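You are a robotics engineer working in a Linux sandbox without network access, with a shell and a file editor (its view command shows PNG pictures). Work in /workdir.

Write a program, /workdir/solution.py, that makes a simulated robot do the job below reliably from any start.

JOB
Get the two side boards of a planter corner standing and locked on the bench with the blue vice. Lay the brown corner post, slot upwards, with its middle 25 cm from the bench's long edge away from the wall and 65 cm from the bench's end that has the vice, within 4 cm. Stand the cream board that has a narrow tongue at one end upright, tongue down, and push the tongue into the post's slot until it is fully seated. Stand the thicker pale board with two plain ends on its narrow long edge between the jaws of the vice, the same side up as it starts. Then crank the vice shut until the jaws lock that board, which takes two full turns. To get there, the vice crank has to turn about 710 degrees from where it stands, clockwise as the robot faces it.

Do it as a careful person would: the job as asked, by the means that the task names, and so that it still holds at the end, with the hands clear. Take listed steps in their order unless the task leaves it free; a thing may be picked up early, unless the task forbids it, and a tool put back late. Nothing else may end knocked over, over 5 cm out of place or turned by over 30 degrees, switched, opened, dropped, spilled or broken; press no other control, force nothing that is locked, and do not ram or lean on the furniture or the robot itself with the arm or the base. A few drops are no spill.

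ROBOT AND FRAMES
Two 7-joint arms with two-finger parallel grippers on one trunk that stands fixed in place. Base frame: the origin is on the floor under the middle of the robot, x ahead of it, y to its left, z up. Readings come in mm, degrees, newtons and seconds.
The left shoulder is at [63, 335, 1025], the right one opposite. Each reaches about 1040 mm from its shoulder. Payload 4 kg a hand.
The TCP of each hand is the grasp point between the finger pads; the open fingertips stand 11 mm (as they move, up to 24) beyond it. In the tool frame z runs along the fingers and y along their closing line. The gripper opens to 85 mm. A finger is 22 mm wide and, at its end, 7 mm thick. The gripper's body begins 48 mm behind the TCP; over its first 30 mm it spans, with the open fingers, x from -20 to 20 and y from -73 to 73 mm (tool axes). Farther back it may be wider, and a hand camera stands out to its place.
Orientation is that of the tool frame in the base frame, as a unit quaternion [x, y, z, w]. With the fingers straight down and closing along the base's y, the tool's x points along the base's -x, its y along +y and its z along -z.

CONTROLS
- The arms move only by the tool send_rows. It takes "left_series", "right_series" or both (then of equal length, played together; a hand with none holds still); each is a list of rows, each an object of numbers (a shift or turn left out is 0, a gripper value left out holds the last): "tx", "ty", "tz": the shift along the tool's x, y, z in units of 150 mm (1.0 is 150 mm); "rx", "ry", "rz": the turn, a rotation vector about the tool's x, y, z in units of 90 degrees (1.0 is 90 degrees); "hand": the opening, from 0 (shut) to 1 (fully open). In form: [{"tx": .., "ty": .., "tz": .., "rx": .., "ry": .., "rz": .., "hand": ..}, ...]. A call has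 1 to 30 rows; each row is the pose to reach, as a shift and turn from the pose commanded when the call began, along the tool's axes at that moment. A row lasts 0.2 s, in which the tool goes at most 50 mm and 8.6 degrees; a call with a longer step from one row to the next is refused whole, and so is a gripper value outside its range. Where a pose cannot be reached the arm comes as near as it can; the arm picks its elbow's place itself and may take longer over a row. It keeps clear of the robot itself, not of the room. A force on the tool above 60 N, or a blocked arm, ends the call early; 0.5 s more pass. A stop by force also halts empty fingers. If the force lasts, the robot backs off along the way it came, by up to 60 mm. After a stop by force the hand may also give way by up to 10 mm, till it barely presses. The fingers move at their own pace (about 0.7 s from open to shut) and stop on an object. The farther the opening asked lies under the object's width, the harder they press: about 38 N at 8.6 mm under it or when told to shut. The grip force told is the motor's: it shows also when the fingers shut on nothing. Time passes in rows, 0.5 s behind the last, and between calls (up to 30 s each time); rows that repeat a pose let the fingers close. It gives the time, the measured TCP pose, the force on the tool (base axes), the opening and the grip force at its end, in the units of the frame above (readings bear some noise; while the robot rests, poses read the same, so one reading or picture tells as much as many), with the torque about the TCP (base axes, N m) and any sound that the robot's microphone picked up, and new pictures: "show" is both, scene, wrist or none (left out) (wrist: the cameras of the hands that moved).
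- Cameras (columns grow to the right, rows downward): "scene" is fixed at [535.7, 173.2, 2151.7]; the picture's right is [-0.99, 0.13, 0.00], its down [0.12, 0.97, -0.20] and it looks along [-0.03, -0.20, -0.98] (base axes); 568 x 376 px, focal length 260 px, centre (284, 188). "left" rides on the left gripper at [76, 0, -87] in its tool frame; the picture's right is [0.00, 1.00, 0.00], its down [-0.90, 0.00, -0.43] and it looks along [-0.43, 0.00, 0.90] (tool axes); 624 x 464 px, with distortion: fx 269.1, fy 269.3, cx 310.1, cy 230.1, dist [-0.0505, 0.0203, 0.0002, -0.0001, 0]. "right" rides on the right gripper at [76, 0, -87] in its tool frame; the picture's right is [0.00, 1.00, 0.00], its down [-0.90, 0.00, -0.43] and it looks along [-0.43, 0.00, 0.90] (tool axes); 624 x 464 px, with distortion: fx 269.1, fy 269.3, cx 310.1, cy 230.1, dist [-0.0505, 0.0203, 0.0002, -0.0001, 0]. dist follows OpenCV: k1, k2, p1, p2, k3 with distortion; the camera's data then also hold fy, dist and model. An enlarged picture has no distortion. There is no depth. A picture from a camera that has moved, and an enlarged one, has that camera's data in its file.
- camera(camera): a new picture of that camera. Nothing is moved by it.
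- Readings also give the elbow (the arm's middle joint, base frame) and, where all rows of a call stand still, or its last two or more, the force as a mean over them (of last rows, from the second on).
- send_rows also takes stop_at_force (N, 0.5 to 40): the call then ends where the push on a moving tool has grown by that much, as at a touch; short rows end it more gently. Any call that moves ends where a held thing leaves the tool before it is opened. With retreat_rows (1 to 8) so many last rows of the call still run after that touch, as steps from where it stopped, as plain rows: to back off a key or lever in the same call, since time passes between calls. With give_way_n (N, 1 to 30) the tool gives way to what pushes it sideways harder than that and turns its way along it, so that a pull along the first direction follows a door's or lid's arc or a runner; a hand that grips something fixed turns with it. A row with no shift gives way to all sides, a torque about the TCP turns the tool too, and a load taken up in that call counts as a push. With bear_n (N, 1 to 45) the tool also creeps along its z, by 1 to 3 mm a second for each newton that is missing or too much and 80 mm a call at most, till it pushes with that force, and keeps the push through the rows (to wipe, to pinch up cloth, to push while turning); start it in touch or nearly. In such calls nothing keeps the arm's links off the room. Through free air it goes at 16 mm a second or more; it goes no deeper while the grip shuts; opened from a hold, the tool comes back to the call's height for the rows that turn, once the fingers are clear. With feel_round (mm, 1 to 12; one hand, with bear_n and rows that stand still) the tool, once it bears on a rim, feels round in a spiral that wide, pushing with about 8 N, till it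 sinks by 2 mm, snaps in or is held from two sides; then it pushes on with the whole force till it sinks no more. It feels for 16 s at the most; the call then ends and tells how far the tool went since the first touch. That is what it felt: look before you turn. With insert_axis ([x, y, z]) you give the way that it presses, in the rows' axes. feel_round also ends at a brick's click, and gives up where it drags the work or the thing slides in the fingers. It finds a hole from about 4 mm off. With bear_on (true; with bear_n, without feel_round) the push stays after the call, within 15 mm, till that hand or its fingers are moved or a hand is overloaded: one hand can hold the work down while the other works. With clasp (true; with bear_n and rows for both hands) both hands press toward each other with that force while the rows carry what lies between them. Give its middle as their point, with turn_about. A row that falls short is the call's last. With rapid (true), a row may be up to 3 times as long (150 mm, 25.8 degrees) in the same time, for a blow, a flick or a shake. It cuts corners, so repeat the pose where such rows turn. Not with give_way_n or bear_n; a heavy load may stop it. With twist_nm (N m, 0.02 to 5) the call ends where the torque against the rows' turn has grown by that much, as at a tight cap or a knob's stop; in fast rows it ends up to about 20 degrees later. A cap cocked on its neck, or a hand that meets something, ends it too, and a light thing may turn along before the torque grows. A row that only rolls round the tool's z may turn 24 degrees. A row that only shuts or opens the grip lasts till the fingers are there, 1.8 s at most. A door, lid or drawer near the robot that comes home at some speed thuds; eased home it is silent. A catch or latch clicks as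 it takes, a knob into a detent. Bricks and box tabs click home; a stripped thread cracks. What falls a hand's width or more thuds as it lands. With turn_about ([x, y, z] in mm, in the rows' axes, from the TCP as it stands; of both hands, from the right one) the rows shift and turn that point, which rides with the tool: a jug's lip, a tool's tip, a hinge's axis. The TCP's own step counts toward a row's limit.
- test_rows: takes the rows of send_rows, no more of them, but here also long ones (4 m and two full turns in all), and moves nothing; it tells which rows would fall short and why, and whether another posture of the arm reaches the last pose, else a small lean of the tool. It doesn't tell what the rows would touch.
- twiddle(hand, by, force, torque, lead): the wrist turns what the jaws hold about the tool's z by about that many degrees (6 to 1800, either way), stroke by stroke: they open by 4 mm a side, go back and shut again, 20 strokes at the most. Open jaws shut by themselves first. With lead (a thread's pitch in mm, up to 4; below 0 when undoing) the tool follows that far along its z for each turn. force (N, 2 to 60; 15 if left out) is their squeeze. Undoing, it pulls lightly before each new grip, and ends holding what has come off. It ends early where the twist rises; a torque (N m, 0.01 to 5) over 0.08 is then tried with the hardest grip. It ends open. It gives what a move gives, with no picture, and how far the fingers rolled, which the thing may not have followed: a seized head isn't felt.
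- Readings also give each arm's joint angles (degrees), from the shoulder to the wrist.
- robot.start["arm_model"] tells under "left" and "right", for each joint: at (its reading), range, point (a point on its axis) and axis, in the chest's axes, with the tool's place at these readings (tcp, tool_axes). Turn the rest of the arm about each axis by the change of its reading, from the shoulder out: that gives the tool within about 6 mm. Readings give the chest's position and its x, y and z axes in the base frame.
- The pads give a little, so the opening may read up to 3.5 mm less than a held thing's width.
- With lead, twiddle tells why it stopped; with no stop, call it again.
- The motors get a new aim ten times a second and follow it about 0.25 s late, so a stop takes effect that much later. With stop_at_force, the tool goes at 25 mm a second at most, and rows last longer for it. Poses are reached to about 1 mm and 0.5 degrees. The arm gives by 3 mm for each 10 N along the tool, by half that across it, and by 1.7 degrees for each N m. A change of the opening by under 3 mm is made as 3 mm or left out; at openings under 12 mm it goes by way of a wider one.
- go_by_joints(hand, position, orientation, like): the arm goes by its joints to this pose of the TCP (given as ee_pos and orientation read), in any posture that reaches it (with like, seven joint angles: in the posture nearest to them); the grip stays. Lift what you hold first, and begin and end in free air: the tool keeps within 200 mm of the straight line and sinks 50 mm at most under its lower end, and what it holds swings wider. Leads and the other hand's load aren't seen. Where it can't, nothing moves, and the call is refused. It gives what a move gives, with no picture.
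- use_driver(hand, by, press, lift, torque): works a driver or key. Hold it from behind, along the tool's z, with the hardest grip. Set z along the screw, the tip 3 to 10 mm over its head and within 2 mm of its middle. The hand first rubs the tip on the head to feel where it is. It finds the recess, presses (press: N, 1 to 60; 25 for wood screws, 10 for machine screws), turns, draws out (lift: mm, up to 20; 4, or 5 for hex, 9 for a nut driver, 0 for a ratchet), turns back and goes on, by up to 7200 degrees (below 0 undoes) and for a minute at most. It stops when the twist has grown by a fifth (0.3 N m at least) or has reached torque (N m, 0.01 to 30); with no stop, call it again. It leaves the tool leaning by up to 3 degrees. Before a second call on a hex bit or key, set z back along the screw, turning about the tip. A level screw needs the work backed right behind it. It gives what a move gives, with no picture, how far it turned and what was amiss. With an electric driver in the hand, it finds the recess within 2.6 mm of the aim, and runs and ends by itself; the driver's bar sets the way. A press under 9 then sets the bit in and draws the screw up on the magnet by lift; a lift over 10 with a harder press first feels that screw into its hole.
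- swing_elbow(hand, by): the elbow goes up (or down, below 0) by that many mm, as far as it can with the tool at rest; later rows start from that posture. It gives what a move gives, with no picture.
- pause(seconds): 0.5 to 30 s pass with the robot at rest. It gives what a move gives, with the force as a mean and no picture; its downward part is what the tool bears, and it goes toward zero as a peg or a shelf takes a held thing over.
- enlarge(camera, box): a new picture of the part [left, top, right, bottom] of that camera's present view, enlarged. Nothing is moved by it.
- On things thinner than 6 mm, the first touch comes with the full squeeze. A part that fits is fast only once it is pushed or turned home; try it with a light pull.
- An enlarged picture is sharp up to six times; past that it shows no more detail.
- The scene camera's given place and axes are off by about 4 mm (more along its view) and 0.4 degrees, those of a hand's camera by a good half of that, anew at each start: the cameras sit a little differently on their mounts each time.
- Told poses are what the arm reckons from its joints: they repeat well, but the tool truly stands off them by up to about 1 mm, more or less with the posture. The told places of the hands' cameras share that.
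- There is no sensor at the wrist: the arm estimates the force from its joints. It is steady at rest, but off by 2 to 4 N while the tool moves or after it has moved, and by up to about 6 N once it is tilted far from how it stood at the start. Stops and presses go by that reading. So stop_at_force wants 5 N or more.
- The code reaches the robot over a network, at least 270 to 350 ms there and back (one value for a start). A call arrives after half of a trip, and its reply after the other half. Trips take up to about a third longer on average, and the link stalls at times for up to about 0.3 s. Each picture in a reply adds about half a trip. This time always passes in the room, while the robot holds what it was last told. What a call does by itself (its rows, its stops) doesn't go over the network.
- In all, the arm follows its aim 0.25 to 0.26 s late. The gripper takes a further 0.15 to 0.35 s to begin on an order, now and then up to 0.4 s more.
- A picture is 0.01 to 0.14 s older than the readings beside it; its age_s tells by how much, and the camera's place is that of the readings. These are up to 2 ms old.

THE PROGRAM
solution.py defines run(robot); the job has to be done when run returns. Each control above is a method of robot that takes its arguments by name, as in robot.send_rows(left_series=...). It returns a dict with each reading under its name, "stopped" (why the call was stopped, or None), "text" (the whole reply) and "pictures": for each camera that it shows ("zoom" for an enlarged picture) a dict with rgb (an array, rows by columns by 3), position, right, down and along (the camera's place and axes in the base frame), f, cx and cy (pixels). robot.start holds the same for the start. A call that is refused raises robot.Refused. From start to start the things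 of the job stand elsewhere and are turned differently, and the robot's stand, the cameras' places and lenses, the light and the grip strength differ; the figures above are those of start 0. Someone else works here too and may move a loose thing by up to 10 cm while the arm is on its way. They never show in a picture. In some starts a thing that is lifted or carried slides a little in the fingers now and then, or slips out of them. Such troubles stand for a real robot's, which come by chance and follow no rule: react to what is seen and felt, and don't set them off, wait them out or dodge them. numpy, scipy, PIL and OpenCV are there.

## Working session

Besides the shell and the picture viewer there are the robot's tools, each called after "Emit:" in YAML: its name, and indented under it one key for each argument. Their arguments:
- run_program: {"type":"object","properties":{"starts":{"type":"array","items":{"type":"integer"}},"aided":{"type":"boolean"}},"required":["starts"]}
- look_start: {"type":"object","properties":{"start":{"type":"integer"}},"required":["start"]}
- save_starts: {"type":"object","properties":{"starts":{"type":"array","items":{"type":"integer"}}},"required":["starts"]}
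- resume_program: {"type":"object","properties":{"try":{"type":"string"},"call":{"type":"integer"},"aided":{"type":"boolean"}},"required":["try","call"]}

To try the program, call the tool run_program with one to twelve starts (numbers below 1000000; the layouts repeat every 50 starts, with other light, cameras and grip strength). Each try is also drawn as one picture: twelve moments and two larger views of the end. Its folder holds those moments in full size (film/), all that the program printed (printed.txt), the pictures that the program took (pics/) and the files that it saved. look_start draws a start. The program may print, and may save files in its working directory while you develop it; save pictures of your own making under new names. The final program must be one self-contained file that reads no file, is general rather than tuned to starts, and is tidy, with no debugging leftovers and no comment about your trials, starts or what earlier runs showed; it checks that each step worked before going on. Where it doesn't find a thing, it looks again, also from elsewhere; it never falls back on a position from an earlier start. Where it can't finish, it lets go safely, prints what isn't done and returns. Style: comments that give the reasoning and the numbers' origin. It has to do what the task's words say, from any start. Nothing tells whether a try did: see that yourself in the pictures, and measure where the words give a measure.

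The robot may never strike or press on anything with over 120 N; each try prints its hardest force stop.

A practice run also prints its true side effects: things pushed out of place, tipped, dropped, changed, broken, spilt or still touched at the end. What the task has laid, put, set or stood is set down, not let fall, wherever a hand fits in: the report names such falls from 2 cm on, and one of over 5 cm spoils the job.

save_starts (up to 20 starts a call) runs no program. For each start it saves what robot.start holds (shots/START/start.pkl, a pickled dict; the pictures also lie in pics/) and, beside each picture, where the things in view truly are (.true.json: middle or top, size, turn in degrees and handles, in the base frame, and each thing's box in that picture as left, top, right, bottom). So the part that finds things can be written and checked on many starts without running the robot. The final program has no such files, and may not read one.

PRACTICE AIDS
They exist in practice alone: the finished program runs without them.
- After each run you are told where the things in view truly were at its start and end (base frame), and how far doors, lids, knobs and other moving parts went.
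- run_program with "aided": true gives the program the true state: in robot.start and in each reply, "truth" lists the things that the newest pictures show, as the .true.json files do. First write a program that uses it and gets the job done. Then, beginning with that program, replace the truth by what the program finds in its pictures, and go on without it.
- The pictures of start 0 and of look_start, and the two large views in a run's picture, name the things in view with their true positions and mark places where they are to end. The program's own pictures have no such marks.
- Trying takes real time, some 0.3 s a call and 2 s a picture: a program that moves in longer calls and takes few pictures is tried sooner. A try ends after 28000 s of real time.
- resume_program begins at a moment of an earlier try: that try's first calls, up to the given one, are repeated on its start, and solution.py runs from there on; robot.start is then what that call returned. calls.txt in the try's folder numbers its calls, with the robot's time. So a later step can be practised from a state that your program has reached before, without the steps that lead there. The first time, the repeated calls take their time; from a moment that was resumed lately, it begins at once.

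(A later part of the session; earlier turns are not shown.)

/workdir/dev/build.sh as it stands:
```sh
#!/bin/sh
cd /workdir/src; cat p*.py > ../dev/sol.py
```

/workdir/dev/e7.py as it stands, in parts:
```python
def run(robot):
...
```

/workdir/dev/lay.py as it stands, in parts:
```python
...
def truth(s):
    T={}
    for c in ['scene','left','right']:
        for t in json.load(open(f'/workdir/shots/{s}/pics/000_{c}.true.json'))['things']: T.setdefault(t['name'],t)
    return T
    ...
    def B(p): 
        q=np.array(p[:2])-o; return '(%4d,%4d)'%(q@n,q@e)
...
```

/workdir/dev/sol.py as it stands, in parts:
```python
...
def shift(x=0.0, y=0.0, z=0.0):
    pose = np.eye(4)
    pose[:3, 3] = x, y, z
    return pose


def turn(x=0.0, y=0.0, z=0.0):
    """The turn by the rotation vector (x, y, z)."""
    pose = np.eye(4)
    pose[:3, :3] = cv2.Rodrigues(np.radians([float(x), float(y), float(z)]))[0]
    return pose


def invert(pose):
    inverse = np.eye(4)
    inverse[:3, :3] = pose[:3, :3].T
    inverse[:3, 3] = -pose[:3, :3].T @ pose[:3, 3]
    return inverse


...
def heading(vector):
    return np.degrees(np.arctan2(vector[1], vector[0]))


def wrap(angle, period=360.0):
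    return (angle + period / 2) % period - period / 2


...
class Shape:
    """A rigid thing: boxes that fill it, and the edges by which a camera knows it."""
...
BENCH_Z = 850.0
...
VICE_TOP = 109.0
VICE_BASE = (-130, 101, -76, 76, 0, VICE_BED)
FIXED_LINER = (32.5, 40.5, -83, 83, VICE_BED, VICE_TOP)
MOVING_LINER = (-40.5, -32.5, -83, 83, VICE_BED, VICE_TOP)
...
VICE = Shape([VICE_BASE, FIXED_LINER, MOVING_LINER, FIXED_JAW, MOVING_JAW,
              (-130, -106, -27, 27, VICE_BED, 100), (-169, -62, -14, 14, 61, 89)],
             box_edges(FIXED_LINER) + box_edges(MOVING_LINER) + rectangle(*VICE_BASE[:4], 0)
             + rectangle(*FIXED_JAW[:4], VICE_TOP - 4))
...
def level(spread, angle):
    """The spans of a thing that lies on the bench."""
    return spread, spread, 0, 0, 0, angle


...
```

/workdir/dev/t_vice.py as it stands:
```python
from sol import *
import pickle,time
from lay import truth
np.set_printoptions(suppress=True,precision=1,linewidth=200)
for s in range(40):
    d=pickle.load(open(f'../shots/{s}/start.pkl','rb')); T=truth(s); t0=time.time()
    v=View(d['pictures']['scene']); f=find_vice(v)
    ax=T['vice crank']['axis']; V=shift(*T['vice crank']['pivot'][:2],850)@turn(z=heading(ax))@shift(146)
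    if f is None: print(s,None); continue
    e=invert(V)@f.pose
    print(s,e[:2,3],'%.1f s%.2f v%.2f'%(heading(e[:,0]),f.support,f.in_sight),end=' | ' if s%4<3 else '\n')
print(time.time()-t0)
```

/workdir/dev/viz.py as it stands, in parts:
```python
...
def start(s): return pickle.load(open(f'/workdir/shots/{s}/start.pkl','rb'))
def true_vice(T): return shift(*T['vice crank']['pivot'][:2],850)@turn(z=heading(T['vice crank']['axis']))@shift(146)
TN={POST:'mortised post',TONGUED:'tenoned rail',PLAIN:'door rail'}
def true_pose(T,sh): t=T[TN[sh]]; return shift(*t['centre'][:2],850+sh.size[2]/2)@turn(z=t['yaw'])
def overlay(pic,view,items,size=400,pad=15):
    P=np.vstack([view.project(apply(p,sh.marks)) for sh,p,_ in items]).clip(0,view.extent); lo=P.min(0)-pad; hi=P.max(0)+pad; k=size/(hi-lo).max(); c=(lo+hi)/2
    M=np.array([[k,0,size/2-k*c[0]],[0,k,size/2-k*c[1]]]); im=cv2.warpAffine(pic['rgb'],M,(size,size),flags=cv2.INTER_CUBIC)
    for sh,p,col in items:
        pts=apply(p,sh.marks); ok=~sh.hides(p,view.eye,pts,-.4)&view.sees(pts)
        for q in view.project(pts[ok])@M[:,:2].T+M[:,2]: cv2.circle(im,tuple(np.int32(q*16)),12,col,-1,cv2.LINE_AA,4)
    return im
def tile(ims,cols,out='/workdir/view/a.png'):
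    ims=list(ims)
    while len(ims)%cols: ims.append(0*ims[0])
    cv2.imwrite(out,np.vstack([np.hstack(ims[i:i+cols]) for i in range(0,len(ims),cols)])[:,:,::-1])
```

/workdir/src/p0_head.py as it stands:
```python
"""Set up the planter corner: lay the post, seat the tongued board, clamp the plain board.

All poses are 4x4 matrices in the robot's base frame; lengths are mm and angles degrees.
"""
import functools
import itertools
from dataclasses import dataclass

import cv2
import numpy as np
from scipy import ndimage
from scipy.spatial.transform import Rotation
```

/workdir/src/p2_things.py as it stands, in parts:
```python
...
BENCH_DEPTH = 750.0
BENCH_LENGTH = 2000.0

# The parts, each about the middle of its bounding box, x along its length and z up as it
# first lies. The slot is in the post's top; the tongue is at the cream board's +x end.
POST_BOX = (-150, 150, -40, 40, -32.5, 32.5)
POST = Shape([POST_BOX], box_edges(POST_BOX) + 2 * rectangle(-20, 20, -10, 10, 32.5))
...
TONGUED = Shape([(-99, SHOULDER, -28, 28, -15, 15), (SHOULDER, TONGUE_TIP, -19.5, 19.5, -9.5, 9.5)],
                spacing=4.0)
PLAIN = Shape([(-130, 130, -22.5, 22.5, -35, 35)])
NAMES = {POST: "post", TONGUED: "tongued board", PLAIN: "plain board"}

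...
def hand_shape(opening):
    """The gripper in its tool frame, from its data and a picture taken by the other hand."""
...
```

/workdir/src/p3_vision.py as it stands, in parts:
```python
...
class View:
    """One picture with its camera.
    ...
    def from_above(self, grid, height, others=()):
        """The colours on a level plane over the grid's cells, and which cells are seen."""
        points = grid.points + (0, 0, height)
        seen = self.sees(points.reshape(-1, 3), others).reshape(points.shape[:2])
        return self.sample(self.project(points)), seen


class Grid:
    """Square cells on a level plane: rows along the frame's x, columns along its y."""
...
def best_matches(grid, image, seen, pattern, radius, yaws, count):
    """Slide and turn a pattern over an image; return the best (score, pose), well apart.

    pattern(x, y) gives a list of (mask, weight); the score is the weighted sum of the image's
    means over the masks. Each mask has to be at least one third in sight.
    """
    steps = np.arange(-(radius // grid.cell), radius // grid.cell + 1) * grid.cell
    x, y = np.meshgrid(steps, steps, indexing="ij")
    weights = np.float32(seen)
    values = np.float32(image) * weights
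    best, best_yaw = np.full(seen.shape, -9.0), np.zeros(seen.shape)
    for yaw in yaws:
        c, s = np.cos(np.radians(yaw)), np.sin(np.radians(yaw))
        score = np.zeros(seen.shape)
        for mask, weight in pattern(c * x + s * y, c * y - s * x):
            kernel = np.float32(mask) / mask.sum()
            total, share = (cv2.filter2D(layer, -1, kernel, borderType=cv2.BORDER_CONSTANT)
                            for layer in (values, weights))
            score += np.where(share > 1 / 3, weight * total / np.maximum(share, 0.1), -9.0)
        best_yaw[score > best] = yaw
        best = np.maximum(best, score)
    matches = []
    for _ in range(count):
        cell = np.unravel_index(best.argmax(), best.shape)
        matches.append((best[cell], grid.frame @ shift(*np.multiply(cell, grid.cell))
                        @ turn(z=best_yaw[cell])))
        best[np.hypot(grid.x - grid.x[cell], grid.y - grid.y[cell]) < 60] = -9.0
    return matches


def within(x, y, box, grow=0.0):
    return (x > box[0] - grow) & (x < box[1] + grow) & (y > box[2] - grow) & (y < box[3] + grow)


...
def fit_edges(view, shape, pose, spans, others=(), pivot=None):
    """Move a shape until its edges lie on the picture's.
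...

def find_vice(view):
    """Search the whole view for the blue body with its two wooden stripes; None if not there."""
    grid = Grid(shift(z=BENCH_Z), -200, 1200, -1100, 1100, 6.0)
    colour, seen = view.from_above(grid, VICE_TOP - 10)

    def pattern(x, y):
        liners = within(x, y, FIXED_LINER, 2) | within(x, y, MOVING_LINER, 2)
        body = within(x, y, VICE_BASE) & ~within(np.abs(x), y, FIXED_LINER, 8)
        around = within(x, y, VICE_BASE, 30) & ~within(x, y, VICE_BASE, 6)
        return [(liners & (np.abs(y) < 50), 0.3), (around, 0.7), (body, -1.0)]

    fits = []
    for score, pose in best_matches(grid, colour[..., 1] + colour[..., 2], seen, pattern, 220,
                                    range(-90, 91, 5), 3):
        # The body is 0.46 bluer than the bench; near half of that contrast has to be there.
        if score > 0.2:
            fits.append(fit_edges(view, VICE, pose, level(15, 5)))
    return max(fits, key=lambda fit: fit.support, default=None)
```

View /workdir/view/a.png

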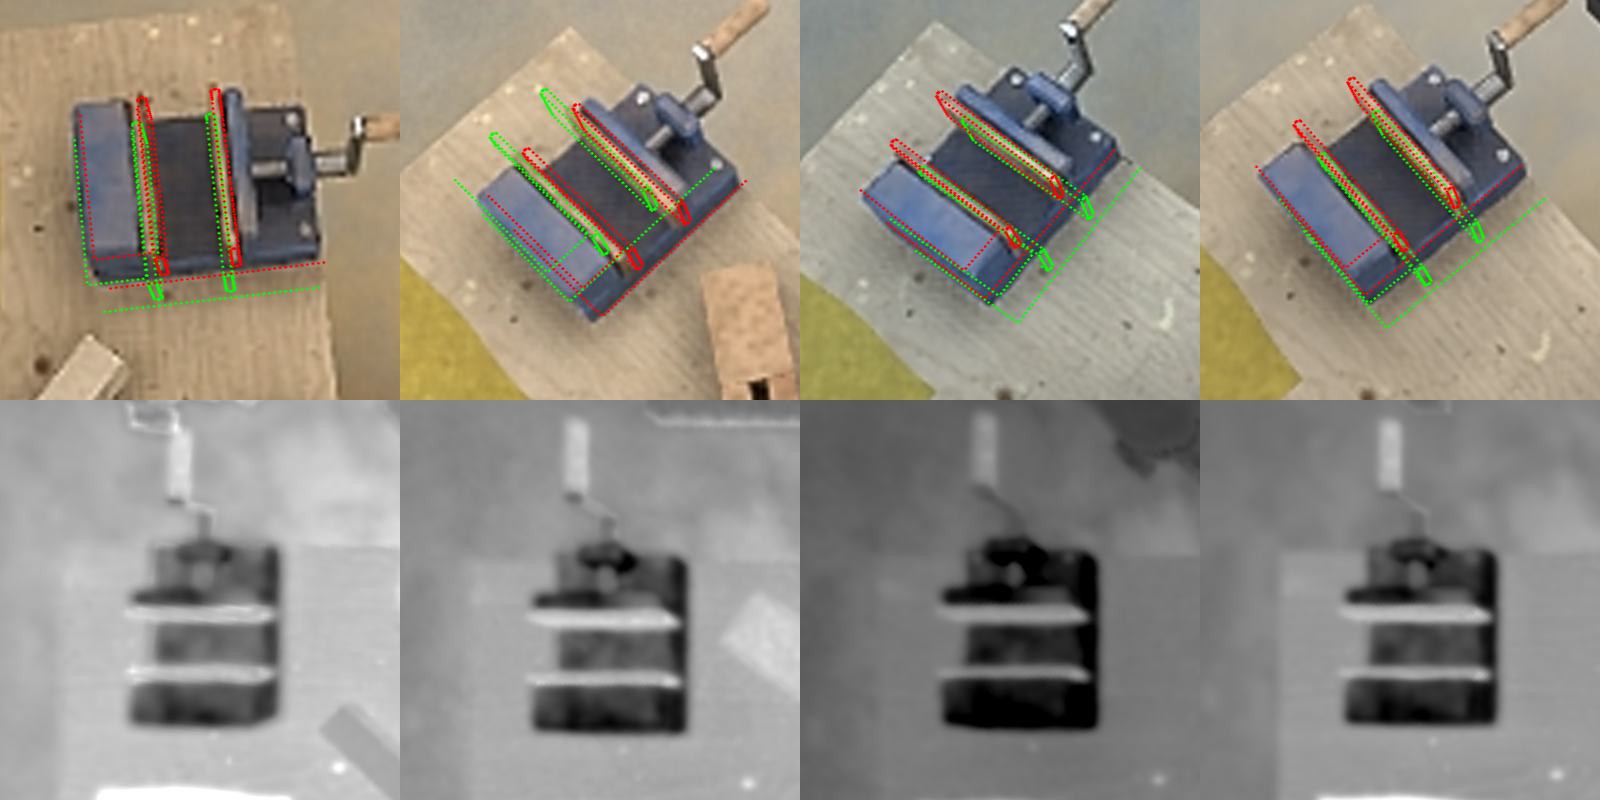

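```bash
cd /workdir; python3 - <<'E'
import re
p='src/p3_vision.py'; s=open(p).read()
i=s.index('def find_vice(view):')
s=s[:i]+'''def find_vice(view):
    """Search the whole view for the blue body with its two wooden stripes; None if not there."""
    grid = Grid(shift(z=BENCH_Z), -200, 1200, -1100, 1100, 6.0)
    colour, seen = view.from_above(grid, VICE_TOP - 10)

    def pattern(x, y):
        liners = within(x, y, FIXED_LINER, 2) | within(x, y, MOVING_LINER, 2)
        body = within(x, y, VICE_BASE) & ~within(np.abs(x), y, FIXED_LINER, 8)
        around = within(x, y, VICE_BASE, 30) & ~within(x, y, VICE_BASE, 6)
        return [(liners & (np.abs(y) < 50), 0.3), (around, 0.7), (body, -1.0)]

    (score, pose), = best_matches(grid, colour[..., 1] + colour[..., 2], seen, pattern, 220,
                                  range(-90, 91, 5), 1)
    # The body is 0.46 bluer than the bench; near half of that contrast has to be there.
    if score < 0.2:
        return None
    # A side face in view draws the match sideways, by up to half the vice's height.
    return fit_edges(view, VICE, pose, (15, 55, 0, 0, 0, 5), pivot=pose)
'''
open(p,'w').write(s)
E
sh dev/build.sh; cd dev; python3 t_vice.py; cat > t3.py <<'E'
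from viz import *
ims=[]
for s,c in [(0,'left'),(3,'right'),(7,'left'),(12,'right')]:
    d=start(s); p=d['pictures'][c]; v=View(p)
    tool=shift(*d[c+'_ee_pos']); tool[:3,:3]=Rotation.from_quat(d[c+'_orientation']).as_matrix()
    F=Shape([(-11,11,42.5,49.5,-27,11)],spacing=2); G=Shape([(-11,11,-49.5,-42.5,-27,11)],spacing=2)
    ims.append(overlay(p,v,[(F,tool,(0,255,0))],pad=25)); ims.append(overlay(p,v,[(G,tool,(0,255,0))],pad=25))
    print(p['rgb'].shape,p['f'],d[c+'_gripper_width'])
tile(ims,4)
E
python3 t3.py
```

```text
0 [ 4.9 -4.3] -1.6 s0.86 v1.00 | 1 [ 0.5 -8.3] -0.1 s0.82 v1.00 | 2 [-2.3  2.5] -0.5 s0.84 v1.00 | 3 [ 8.5 -0.2] 0.3 s0.87 v1.00
4 [ 4.6 -1.8] 1.1 s0.84 v1.00 | 5 [7.2 4.3] 0.3 s0.83 v1.00 | 6 [13.2 -0.6] -0.4 s0.84 v1.00 | 7 [5.4 6.9] 0.4 s0.94 v1.00
8 [13.4 -4. ] 0.4 s0.84 v1.00 | 9 [ 0.3 -1.9] 0.1 s0.85 v1.00 | 10 [9.  3.2] 0.4 s0.95 v1.00 | 11 [-0.1  8.8] 0.0 s0.93 v1.00
12 [-2.7 -0.1] -0.1 s0.85 v1.00 | 13 [ 7.8 39.7] -0.7 s0.55 v1.00 | 14 [ 9.6 -7.1] 0.5 s0.94 v1.00 | 15 [-7.9 -1. ] 0.1 s0.90 v1.00
16 [ 0.7 -1.1] 1.3 s0.76 v1.00 | 17 [-0.2  8.3] 0.6 s0.90 v1.00 | 18 [0.2 3.5] 0.6 s0.73 v1.00 | 19 [4.9 1.5] -0.1 s0.88 v1.00
20 [11.8 -4.5] -0.7 s0.81 v1.00 | 21 [ 3.7 10.9] 0.4 s0.85 v1.00 | 22 [13.  6.] -0.1 s0.96 v1.00 | 23 [-0.4 -5. ] 0.8 s0.80 v1.00
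24 [-11.7   4.8] 0.5 s0.77 v1.00 | 25 [2.3 0.1] -0.2 s0.88 v1.00 | 26 [10.1  0.7] 0.4 s0.88 v1.00 | 27 [-2.4  8.3] -0.7 s0.84 v1.00
28 [-9.2  6.5] 0.1 s0.88 v1.00 | 29 [ 4.8 12.9] -0.5 s0.95 v1.00 | 30 [1.4 3.6] -0.4 s0.91 v1.00 | 31 [-5.5 -0.7] 0.3 s0.88 v1.00
32 [3.1 9.3] -1.0 s0.80 v1.00 | 33 [ 8.7 -8.6] -0.6 s0.75 v1.00 | 34 [5.9 4.2] 0.1 s0.86 v1.00 | 35 [9.6 5.7] 0.0 s0.81 v1.00
36 [4.9 8.7] -1.0 s0.76 v1.00 | 37 [ 1.8 -5.3] -0.6 s0.85 v1.00 | 38 [14.7 -3.3] 0.1 s0.89 v1.00 | 39 [ 4.7 -9.4] 0.2 s0.78 v1.00
1.8398001194000244
(464, 624, 3) 269.1 85.3
(464, 624, 3) 269.1 85.2
(464, 624, 3) 269.1 85.2
(464, 624, 3) 269.1 85.3
```

View /workdir/view/a.png

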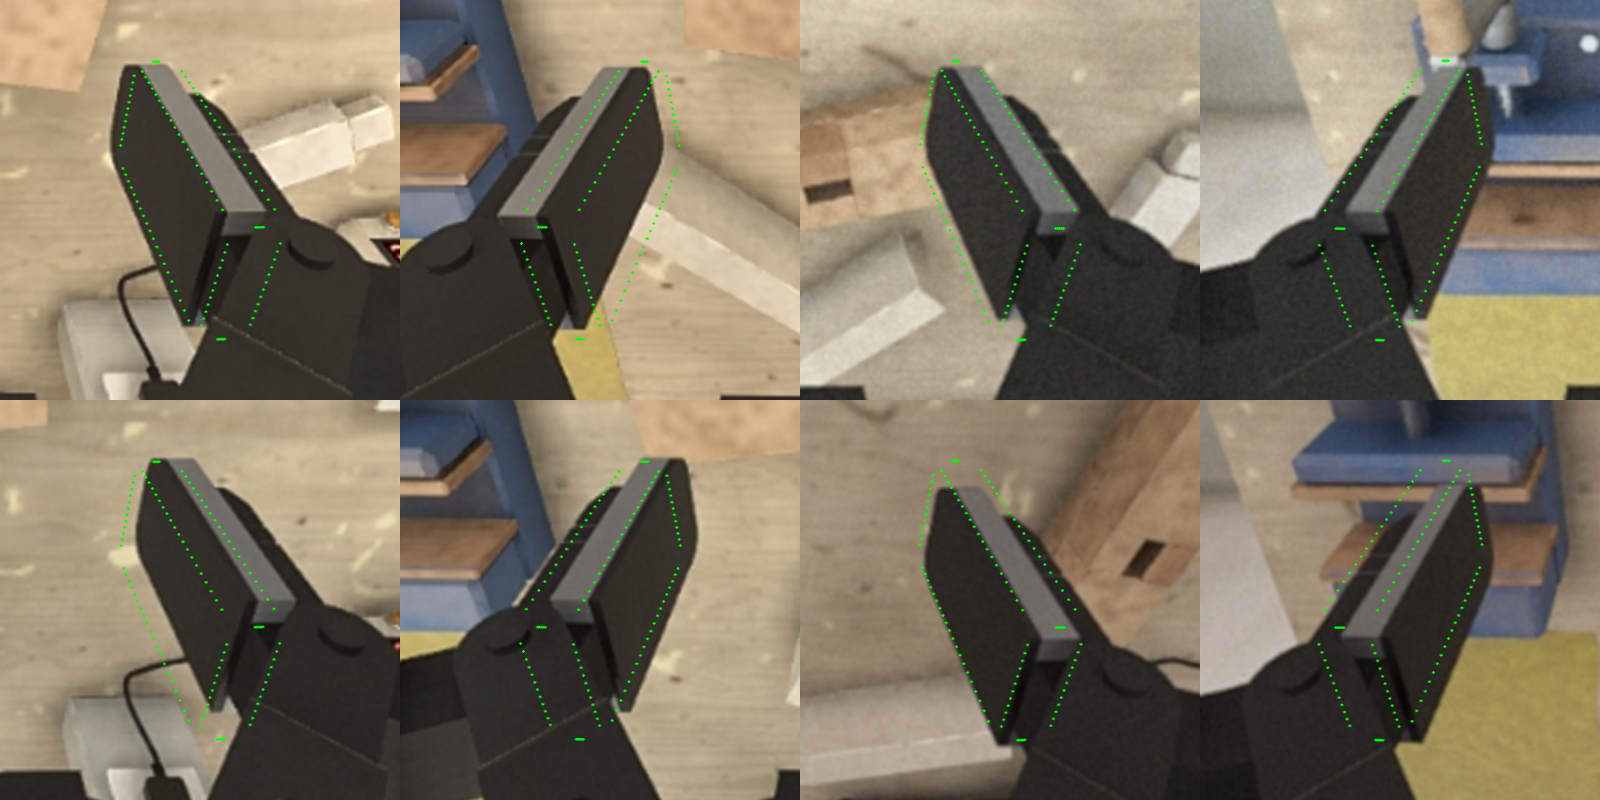

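```bash
cd /workdir; python3 - <<'E'
p='src/p2_things.py'; s=open(p).read()
s+='''
# What a hand camera sees of the open fingers: the dark pad's rim and the grey plate behind it.
FINGER_EDGES = [((11, 44.5, -25), (11, 44.5, 11)), ((11, 49.5, -25), (11, 49.5, 11)),
                ((-11, 42.5, -25), (-11, 42.5, 11)), ((-11, 42.5, 11), (11, 42.5, 11)),
                ((11, 41, 11), (11, 51, 11)), ((11, 43, -25), (11, 51, -25))]
FINGERS = Shape([(-11, 11, 42.5, 49.5, -25, 11), (-11, 11, -49.5, -42.5, -25, 11)],
                [*FINGER_EDGES, *np.multiply(FINGER_EDGES, (1, -1, 1))], spacing=1.5)
'''
open(p,'w').write(s)
E
sh dev/build.sh; cd dev; cat >> viz.py <<'E'
def tool_of(d,c):
    tool=shift(*d[c+'_ee_pos']); tool[:3,:3]=Rotation.from_quat(d[c+'_orientation']).as_matrix(); return tool
E
cat > t4.py <<'E'
from viz import *
O=[];ims=[];E0=[];E1=[]
for s in range(40):
  for c in ['left','right']:
    d=start(s); p=d['pictures'][c]; v=View(p); tool=tool_of(d,c); T=truth(s)
    f=fit_edges(v,FINGERS,tool,(6,6,6,0,0,0),pivot=tool)
    o=(invert(tool)@f.pose)[:3,3]; O.append([*o,f.support])
    if s in(0,3,7,12) and c=='left': ims.append(overlay(p,v,[(Shape([(-11, 11, 42.5, 49.5, -25, 11)],FINGER_EDGES,1.5),f.pose,(0,255,0))],pad=25))
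    corr=invert(v.pose)@tool@invert(f.pose)@v.pose
    for sh in (POST,PLAIN,TONGUED):
        if TN[sh] not in T: continue
        P=true_pose(T,sh); b=[(hand_shape(85),tool)]; r=[]
        for w in (View(p,blinds=b),View(p,corr,b)):
            g=fit_edges(w,sh,P,level(8,2)); r.append(g)
        if r[1].in_sight>.7 and r[1].support>.6:
            E0.append((r[0].pose-P)[:2,3]); E1.append([*(r[1].pose-P)[:2,3],list(TN).index(sh)])
O=np.array(O); np.set_printoptions(precision=2); print(O.mean(0),O.std(0),O.min(0),O.max(0)); E1=np.array(E1)
print(len(E0),np.mean(E0,0),np.std(E0,0),np.mean(E1,0),np.std(E1,0),np.abs(E1).max(0))
for k in range(3): print(k,(E1[:,2]==k).sum(),E1[E1[:,2]==k].mean(0),E1[E1[:,2]==k].std(0))
tile(ims,4)
E
python3 t4.py
```

```text
[-0.32 -0.05 -0.5   0.89] [1.9  1.44 2.47 0.05] [-5.39 -2.56 -5.98  0.65] [3.35 3.86 5.78 0.95]
101 [-0.06 -0.41] [3.1  2.52] [-0.76 -0.78  0.57] [2.2  1.87 0.74] [7.84 7.22 2.  ]
0 58 [-0.51 -0.36  0.  ] [1.77 1.6  0.  ]
1 28 [-1.16 -1.51  1.  ] [2.7  2.13 0.  ]
2 15 [-0.98 -1.01  2.  ] [2.53 1.87 0.  ]
```

View /workdir/view/a.png

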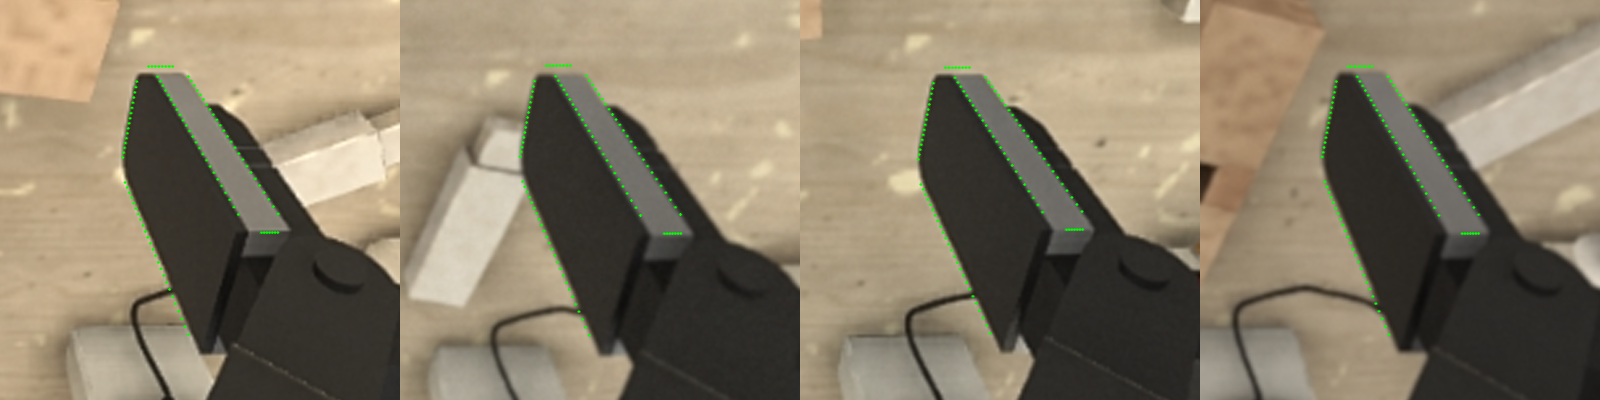

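```bash
cd /workdir; python3 - <<'E'
p='src/p2_things.py'; s=open(p).read()
s=s.replace("((11, 41, 11), (11, 51, 11))","((11, 41, 9), (11, 51, 9))")
s=s.replace('''BENCH_LENGTH = 2000.0
''','''BENCH_LENGTH = 2000.0
# The bench, about the corner of its top by the vice: x toward the wall, y along the front edge.
BENCH = Shape([(0, BENCH_DEPTH, 0, BENCH_LENGTH, -BENCH_Z, 0)],
              [((0, 0, 0), (0, 1300, 0)), ((0, 0, 0), (BENCH_DEPTH, 0, 0))])
''')
s=s.replace('''NAMES = {''','''# How their tops differ from the bench in light, red and yellow (see View).
COLOURS = {POST: (0.02, 0.07, 0.05), TONGUED: (0.27, -0.055, -0.09), PLAIN: (0.2, -0.045, -0.065)}
NAMES = {''')
open(p,'w').write(s)
p='src/p3_vision.py'; s=open(p).read()
s+='''

def bench_colour(view, bench, others=()):
    """The bare wood fills most of any view of the bench top, so it is the median there."""
    colour, seen = view.from_above(Grid(bench, 20, BENCH_DEPTH - 100, 20, 1400, 10.0), 0, others)
    return np.median(colour[seen], 0) if seen.any() else np.zeros(3)


def find_part(view, part, bench, grid, others):
    """The best fit of a part that lies anywhere on the grid, or None."""
    length, width, height = part.size
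    colour, seen = view.from_above(grid, height, others)
    # Shade changes the light but hardly the hue, so the light counts a quarter.
    scale = np.array((0.25, 1, 1))
    wanted = np.array(COLOURS[part]) * scale
    found = (colour - bench_colour(view, bench, others)) * scale
    likeness = np.clip(1.3 - np.linalg.norm(found - wanted, axis=2) / np.linalg.norm(wanted) * 1.3, 0, 1)

    def pattern(x, y):
        x, y = np.abs(x) - length / 2, np.abs(y) - width / 2
        return [((x < 0) & (y < 0), 1.0), ((x < 0) & (y > 6) & (y < 30), -0.5),
                ((x > 6) & (x < 30) & (y < 0), -0.5)]

    fits = []
    for score, pose in best_matches(grid, likeness, seen, pattern, length / 2 + 40,
                                    range(0, 180, 6), 2):
        if score > 0.2:
            for end in (0, 180) if part is TONGUED else (0,):
                guess = pose @ shift(z=height / 2) @ turn(z=end)
                fit = fit_edges(view, part, guess, (30, 25, 0, 0, 0, 7), others, pivot=guess)
                fit.score = score
                fits.append(fit)
    return max(fits, key=lambda fit: fit.support + fit.score, default=None)
'''
open(p,'w').write(s)
E
sh dev/build.sh; cd dev; cat > t5.py <<'E'
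from viz import *
def true_bench(T):
    t=T['joinery bench top']; V=true_vice(T); return shift(*t['top'])@turn(z=heading(V[:,0]))@shift(-375,-1000)
if __name__=='__main__':
  for s in range(40):
    d=start(s); T=truth(s); v=View(d['pictures']['scene']); f=find_vice(v); B=true_bench(T)
    g=f.pose@shift(-130,-220); b=fit_edges(v,BENCH,g,(40,50,0,0,0,3),[(VICE,f.pose)],pivot=f.pose)
    goal=shift(250,650); e=(invert(B@goal)@b.pose@goal)
    out='%2d B%s s%.2f v%.2f'%(s,np.int32(e[:2,3]),b.support,b.in_sight)
    grid=Grid(b.pose,-100,800,0,1600,6.); oth=[(VICE,f.pose)]
    for sh in (POST,PLAIN,TONGUED):
        r=find_part(v,sh,b.pose,grid,oth)
        if r is None: out+=' | None'; continue
        e=invert(true_pose(T,sh))@r.pose; a=wrap(heading(e[:,0]),360 if sh is TONGUED else 180)
        bad=np.hypot(*e[:2,3])>25 or abs(a)>5
        out+=' | %s%d %d %.2f/%.2f/%.1f'%('BAD ' if bad else '',np.hypot(*e[:2,3]),a,r.score,r.support,r.in_sight)
        oth.append((sh,r.pose))
    print(out)
  print((invert(B)@true_vice(T))[:2,3])
E
time python3 t5.py
```

```text
 0 B[10 -7] s0.85 v0.90 | 12 0 0.75/0.93/1.0 | 11 0 0.96/0.95/1.0 | 16 -1 0.84/0.94/1.0
 1 B[-3 -6] s0.84 v0.65 | 4 0 0.61/0.91/1.0 | 4 0 0.86/0.80/1.0 | 4 1 0.84/0.96/1.0
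 2 B[0 2] s0.84 v0.82 | 2 0 0.85/0.94/1.0 | 4 0 0.94/0.85/1.0 | 3 0 0.88/0.97/1.0
 3 B[2 0] s0.87 v0.91 | 4 0 0.85/0.95/1.0 | 4 0 0.93/0.98/1.0 | 1 0 0.88/0.93/1.0
 4 B[ 0 -3] s0.72 v0.91 | 2 0 0.81/0.85/1.0 | 1 0 0.94/0.91/1.0 | 5 1 0.78/0.94/1.0
 5 B[6 2] s0.85 v0.51 | 5 0 0.80/0.89/1.0 | 5 0 0.93/0.87/1.0 | 3 0 0.85/0.79/1.0
 6 B[11 -4] s0.86 v0.91 | 11 0 0.84/0.85/1.0 | 12 0 0.94/0.88/1.0 | 11 0 0.78/0.89/1.0
 7 B[2 6] s0.73 v0.91 | 4 0 0.84/0.80/1.0 | 4 0 0.93/0.85/1.0 | 1 0 0.88/0.89/1.0
 8 B[ 4 -5] s0.79 v0.92 | 6 1 0.82/0.92/1.0 | 9 0 0.97/0.73/1.0 | 4 0 0.83/0.78/1.0
 9 B[ 0 -5] s0.73 v0.91 | 2 0 0.79/0.91/1.0 | 2 0 0.94/0.97/1.0 | 0 0 0.87/0.94/1.0
10 B[7 3] s0.76 v0.87 | 6 0 0.80/0.93/1.0 | 4 0 0.92/0.90/1.0 | 6 0 0.85/0.96/1.0
11 B[-3 12] s0.89 v0.91 | 5 0 0.76/0.90/1.0 | 7 0 0.92/0.69/1.0 | 6 0 0.85/0.89/1.0
12 B[-3 -1] s0.67 v0.84 | 3 0 0.76/0.89/1.0 | 3 0 0.95/0.84/1.0 | 3 0 0.84/0.90/1.0
13 B[2 7] s0.77 v0.92 | BAD 42 0 0.54/0.53/1.0 | 9 0 0.92/0.78/1.0 | 11 0 0.84/0.89/1.0
14 B[  7 -10] s0.80 v0.91 | 9 0 0.87/0.94/1.0 | 9 0 0.89/0.91/1.0 | 8 0 0.84/0.90/1.0Traceback (most recent call last):
  File "/workdir/dev/t5.py", line 6, in <module>
    d=start(s); T=truth(s); v=View(d['pictures']['scene']); f=find_vice(v); B=true_bench(T)
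                                                                              ~~~~~~~~~~^^^
  File "/workdir/dev/t5.py", line 3, in true_bench
    t=T['joinery bench top']; V=true_vice(T); return shift(*t['top'])@turn(z=heading(V[:,0]))@shift(-375,-1000)
      ~^^^^^^^^^^^^^^^^^^^^^
KeyError: 'joinery bench top'

real	1m9.520s
user	1m17.736s
sys	0m0.838s
```

```bash
cd /workdir/dev; python3 - <<'E'
from t5 import *
print((invert(true_bench(truth(0)))@true_vice(truth(0)))[:2,3],(invert(true_bench(truth(4)))@true_vice(truth(4)))[:2,3])
import cProfile,pstats
d=start(0); v=View(d['pictures']['scene']); B=true_bench(truth(0)); grid=Grid(B,-100,800,0,1600,6.)
cProfile.run('find_vice(v);find_part(v,POST,B,grid,[]);find_part(v,TONGUED,B,grid,[])','/tmp/p'); pstats.Stats('/tmp/p').sort_stats('tottime').print_stats(6)
print(cv2.getNumThreads())
E
```

```text
[131. 220.] [131. 220.]
Sat Dec 26 23:55:36 2026    /tmp/p

         23715 function calls (23707 primitive calls) in 4.154 seconds

   Ordered by: internal time
   List reduced from 181 to 6 due to restriction <6>

   ncalls  tottime  percall  cumtime  percall filename:lineno(function)
      582    3.430    0.006    3.430    0.006 {filter2D}
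        3    0.205    0.068    3.667    1.222 /workdir/dev/sol.py:270(best_matches)
        7    0.197    0.028    0.421    0.060 /workdir/dev/sol.py:319(fit_edges)
      822    0.045    0.000    0.045    0.000 {method 'reduce' of 'numpy.ufunc' objects}
      220    0.044    0.000    0.077    0.000 /workdir/dev/sol.py:227(project)


2
```

```bash
cd /workdir; python3 - <<'E'
p='src/p3_vision.py'; s=open(p).read()
a=s.index('    steps = np.arange(-(radius'); b=s.index('        best_yaw[score > best] = yaw')
s=s[:a]+'''    half = int(radius // grid.cell)
    x, y = np.mgrid[half:-half - 1:-1, half:-half - 1:-1] * grid.cell
    rows, columns = seen.shape
    padded = [fft.next_fast_len(size + half) for size in seen.shape]
    # One convolution gives both sums: the image's in its real part, the sight's in the other.
    spectrum = fft.fft2(np.complex64((image + 1j) * seen), padded)
    best, best_yaw = np.full(seen.shape, -9.0), np.zeros(seen.shape)
    for yaw in yaws:
        c, s = np.cos(np.radians(yaw)), np.sin(np.radians(yaw))
        score = np.zeros(seen.shape)
        for mask, weight in pattern(c * x + s * y, c * y - s * x):
            sums = fft.ifft2(spectrum * fft.fft2(np.float32(mask / mask.sum()), padded))
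            sums = sums[half:half + rows, half:half + columns]
            score += np.where(sums.imag > 1 / 3, weight * sums.real / np.maximum(sums.imag, 0.1), -9.0)
'''+s[b:]
s=s.replace("grid = Grid(shift(z=BENCH_Z), -200, 1200, -1100, 1100, 6.0)","grid = Grid(shift(z=BENCH_Z), -100, 1100, -1000, 1000, 7.0)")
open(p,'w').write(s)
p='src/p0_head.py'; s=open(p).read(); s=s.replace("from scipy import ndimage","from scipy import fft, ndimage"); open(p,'w').write(s)
E
sh dev/build.sh; cd dev; sed -i "s/    t=T\['joinery bench top'\].*/    return true_vice(T)@shift(-131,-220)/; s/for s in range(40)/for s in range(13,40)/" t5.py; time python3 t5.py
```

```text
13 B[2 7] s0.76 v0.92 | BAD 42 0 0.54/0.53/1.0 | 9 0 0.92/0.78/1.0 | 11 0 0.84/0.89/1.0
14 B[  7 -10] s0.80 v0.91 | 9 0 0.87/0.94/1.0 | 9 0 0.89/0.91/1.0 | 8 0 0.84/0.90/1.0
15 B[-8 -1] s0.86 v0.79 | 10 -1 0.85/0.93/1.0 | 11 0 0.94/0.93/1.0 | 10 0 0.90/0.92/1.0
16 B[-1 -5] s0.86 v0.87 | 4 0 0.75/0.95/1.0 | 3 0 0.90/0.96/1.0 | 2 0 0.92/0.96/1.0
17 B[-4 11] s0.87 v0.76 | 6 0 0.62/0.91/1.0 | 8 0 0.92/0.86/1.0 | 7 1 0.91/0.91/1.0
18 B[-4  3] s0.68 v0.92 | 3 0 0.73/0.92/1.0 | 4 0 0.96/0.73/1.0 | 5 0 0.89/0.82/1.0
19 B[3 0] s0.88 v0.72 | 3 0 0.75/0.88/1.0 | 3 0 0.84/0.81/1.0 | 4 0 0.87/0.92/1.0
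20 B[ 5 -6] s0.69 v0.91 | 6 -1 0.77/0.73/1.0 | 8 0 0.91/0.89/1.0 | 5 0 0.86/0.89/1.0
21 B[ 1 10] s0.87 v0.91 | 8 0 0.84/0.83/1.0 | 8 0 0.88/0.82/1.0 | 8 0 0.82/0.95/1.0
22 B[13  3] s0.85 v0.91 | 13 0 0.80/0.88/1.0 | 10 0 0.93/0.81/1.0 | 14 0 0.84/0.89/1.0
23 B[  816 -1158] s0.56 v0.28 | BAD 1091 -12 0.24/0.73/0.9 | None | None
24 B[-13   3] s0.88 v0.91 | 12 0 0.80/0.92/1.0 | 11 0 0.92/0.85/1.0 | 13 0 0.85/0.94/1.0
25 B[0 0] s0.85 v0.86 | 1 0 0.80/0.96/1.0 | 3 0 0.98/0.79/1.0 | 4 0 0.85/0.84/1.0
26 B[7 0] s0.84 v0.83 | 7 0 0.83/0.89/1.0 | 5 0 0.89/0.79/1.0 | 5 0 0.88/0.97/1.0
27 B[-2  8] s0.91 v0.87 | 5 0 0.80/0.89/1.0 | 6 0 0.86/0.85/1.0 | 4 0 0.88/0.90/1.0
28 B[-8  6] s0.91 v0.84 | 8 0 0.81/0.96/1.0 | 9 0 0.86/0.94/1.0 | 6 -1 0.90/0.98/1.0
29 B[ 6 13] s0.90 v0.91 | 8 0 0.81/0.97/1.0 | 6 0 0.90/0.98/1.0 | 9 0 0.84/0.90/1.0
30 B[0 1] s0.81 v0.92 | 1 0 0.76/0.92/1.0 | 7 0 0.89/0.86/1.0 | 3 0 0.86/0.91/1.0
31 B[-6  0] s0.88 v0.75 | 8 0 0.31/0.93/1.0 | BAD 629 -71 0.46/0.40/0.6 | 9 0 0.66/0.96/1.0
32 B[0 9] s0.81 v0.92 | 6 0 0.83/0.93/1.0 | 3 0 0.95/0.97/1.0 | 5 0 0.86/0.93/1.0
33 B[  6 -12] s0.76 v0.92 | 12 0 0.82/0.82/1.0 | 12 0 0.95/0.93/1.0 | 13 0 0.83/0.92/1.0
34 B[4 3] s0.77 v0.91 | 4 0 0.83/0.91/1.0 | 5 0 0.89/0.87/1.0 | 3 0 0.77/0.89/1.0
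35 B[1 5] s0.82 v0.92 | 4 0 0.82/0.94/1.0 | 5 0 0.97/0.90/1.0 | 5 0 0.87/0.96/1.0
36 B[-1  9] s0.71 v0.92 | 7 0 0.84/0.84/1.0 | BAD 421 14 0.79/0.80/0.6 | 7 0 0.86/0.91/1.0
37 B[ 0 -9] s0.92 v0.91 | 4 0 0.74/0.86/1.0 | 6 0 0.90/0.80/1.0 | 6 0 0.91/0.90/1.0
38 B[ 9 -5] s0.96 v0.87 | 10 0 0.76/0.95/1.0 | 10 0 0.94/0.98/1.0 | 11 0 0.89/0.91/1.0
39 B[  0 -13] s0.83 v0.78 | 11 0 0.63/0.89/1.0 | 9 0 0.92/0.86/1.0 | 13 0 0.86/0.82/1.0
[131. 220.]
real	0m28.100s
user	0m44.414s
sys	0m1.028s
```

```bash
cd /workdir/dev; python3 - <<'E'
from viz import *
ims=[cv2.resize(start(s)['pictures']['scene']['rgb'],(800,530)) for s in (13,23,31,36)]
tile(ims,2)
E
```

```text
(no output)
```

View /workdir/view/a.png

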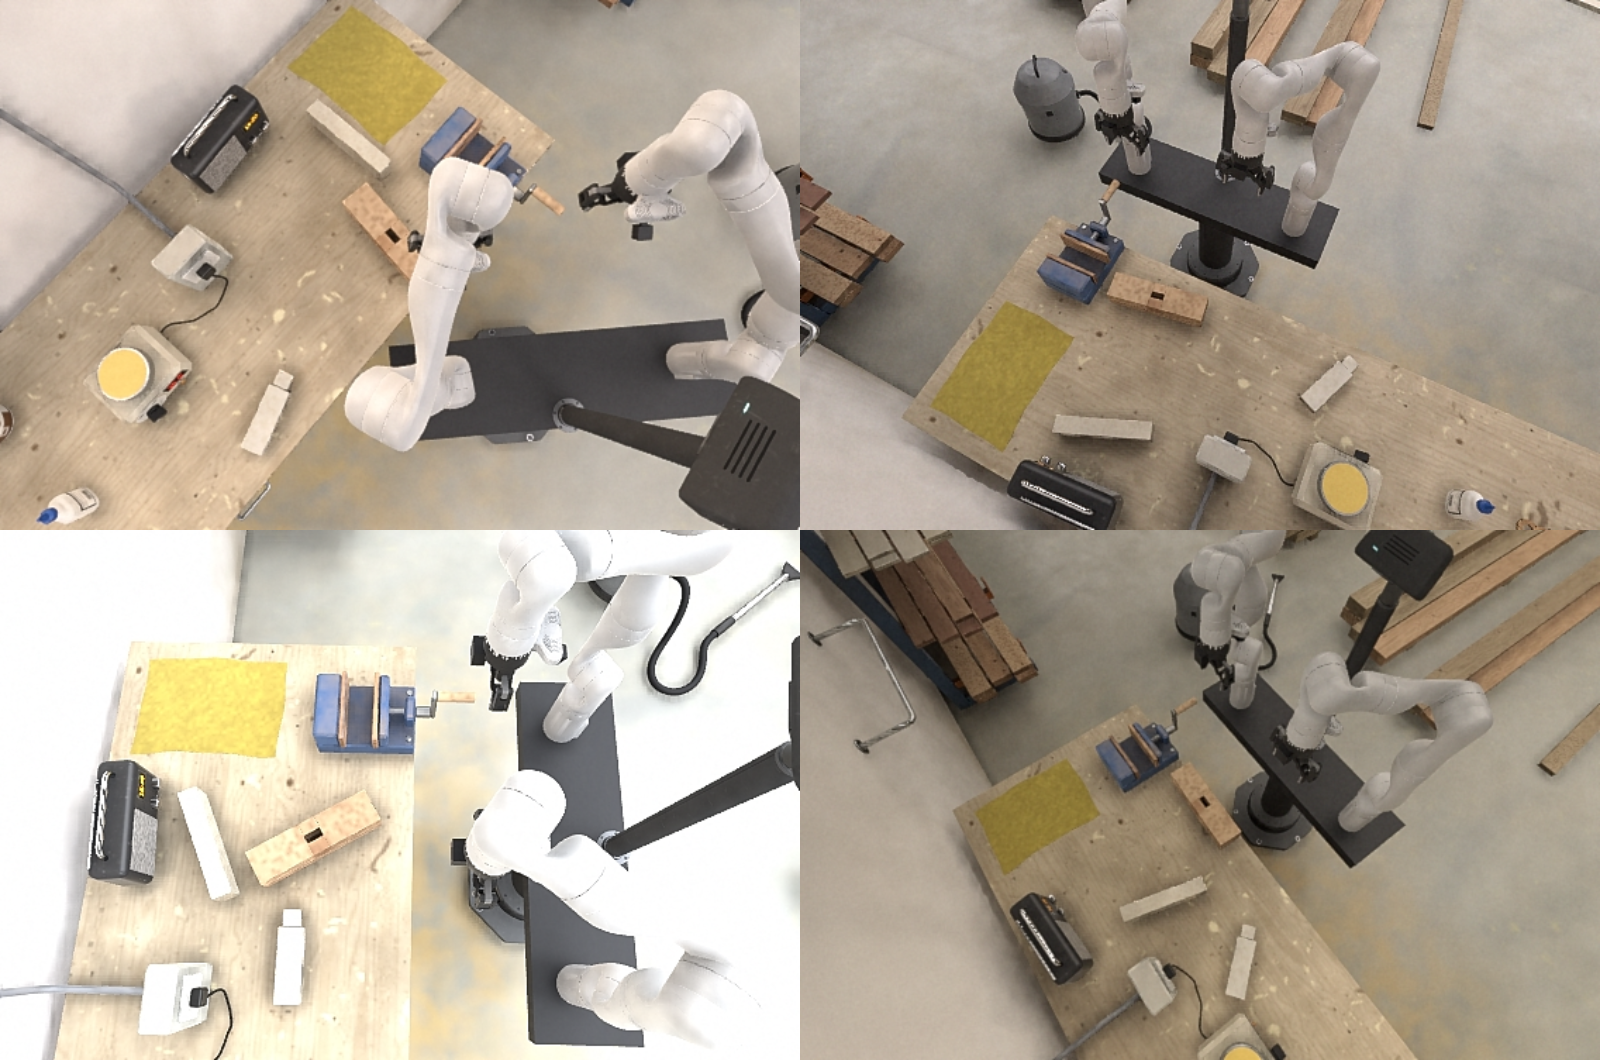

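```bash
cd /workdir/dev; python3 - <<'E'
from t5 import *
np.set_printoptions(precision=3)
R={sh:[] for sh in TN}
for s in range(40):
    d=start(s); T=truth(s); B=true_bench(T)
    for c in ('scene','left','right'):
        v=View(d['pictures'][c],blinds=[] if c=='scene' else [(hand_shape(85),tool_of(d,c))]); bc=bench_colour(v,B)
        for sh in TN:
            P=true_pose(T,sh); g=Grid(P,-90,50,-10,10,4.); col,seen=v.from_above(g,sh.size[2]/2)
            if seen.mean()>.9: R[sh].append([s,c=='scene',bc[0],*(np.median(col[seen],0)-bc)])
for sh in TN:
    A=np.array(R[sh]); print(NAMES[sh],len(A)); print(np.percentile(A[:,3:],[0,5,50,95,100],axis=0).T)
    print(A[np.argsort(-A[:,2])[:5]])
E
```

```text
post 83
[[-0.05  -0.027  0.022  0.072  0.102]
 [ 0.025  0.07   0.077  0.082  0.087]
 [ 0.039  0.046  0.055  0.067  0.072]]
[[31.     1.     5.422  0.014  0.025  0.059]
 [37.     0.     5.317 -0.017  0.059  0.053]
 [28.     0.     5.29   0.033  0.067  0.052]
 [14.     0.     5.279  0.006  0.081  0.055]
 [17.     0.     5.268 -0.004  0.081  0.06 ]]
tongued board 62
[[ 0.15   0.239  0.283  0.329  0.361]
 [-0.115 -0.065 -0.054 -0.05  -0.046]
 [-0.135 -0.102 -0.09  -0.081 -0.077]]
[[31.     1.     5.422  0.15  -0.062 -0.135]
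 [15.     0.     5.35   0.213 -0.08  -0.13 ]
 [28.     0.     5.29   0.256 -0.115 -0.111]
 [14.     0.     5.279  0.248 -0.052 -0.087]
 [17.     0.     5.268  0.235 -0.066 -0.084]]
plain board 51
[[ 0.149  0.172  0.238  0.286  0.291]
 [-0.072 -0.056 -0.043 -0.039 -0.037]
 [-0.134 -0.073 -0.063 -0.055 -0.052]]
[[31.     1.     5.422  0.149 -0.062 -0.134]
 [27.     0.     5.285  0.237 -0.072 -0.064]
 [37.     1.     5.235  0.261 -0.06  -0.071]
 [14.     1.     5.201  0.225 -0.041 -0.056]
 [13.     0.     5.194  0.287 -0.052 -0.066]]
```

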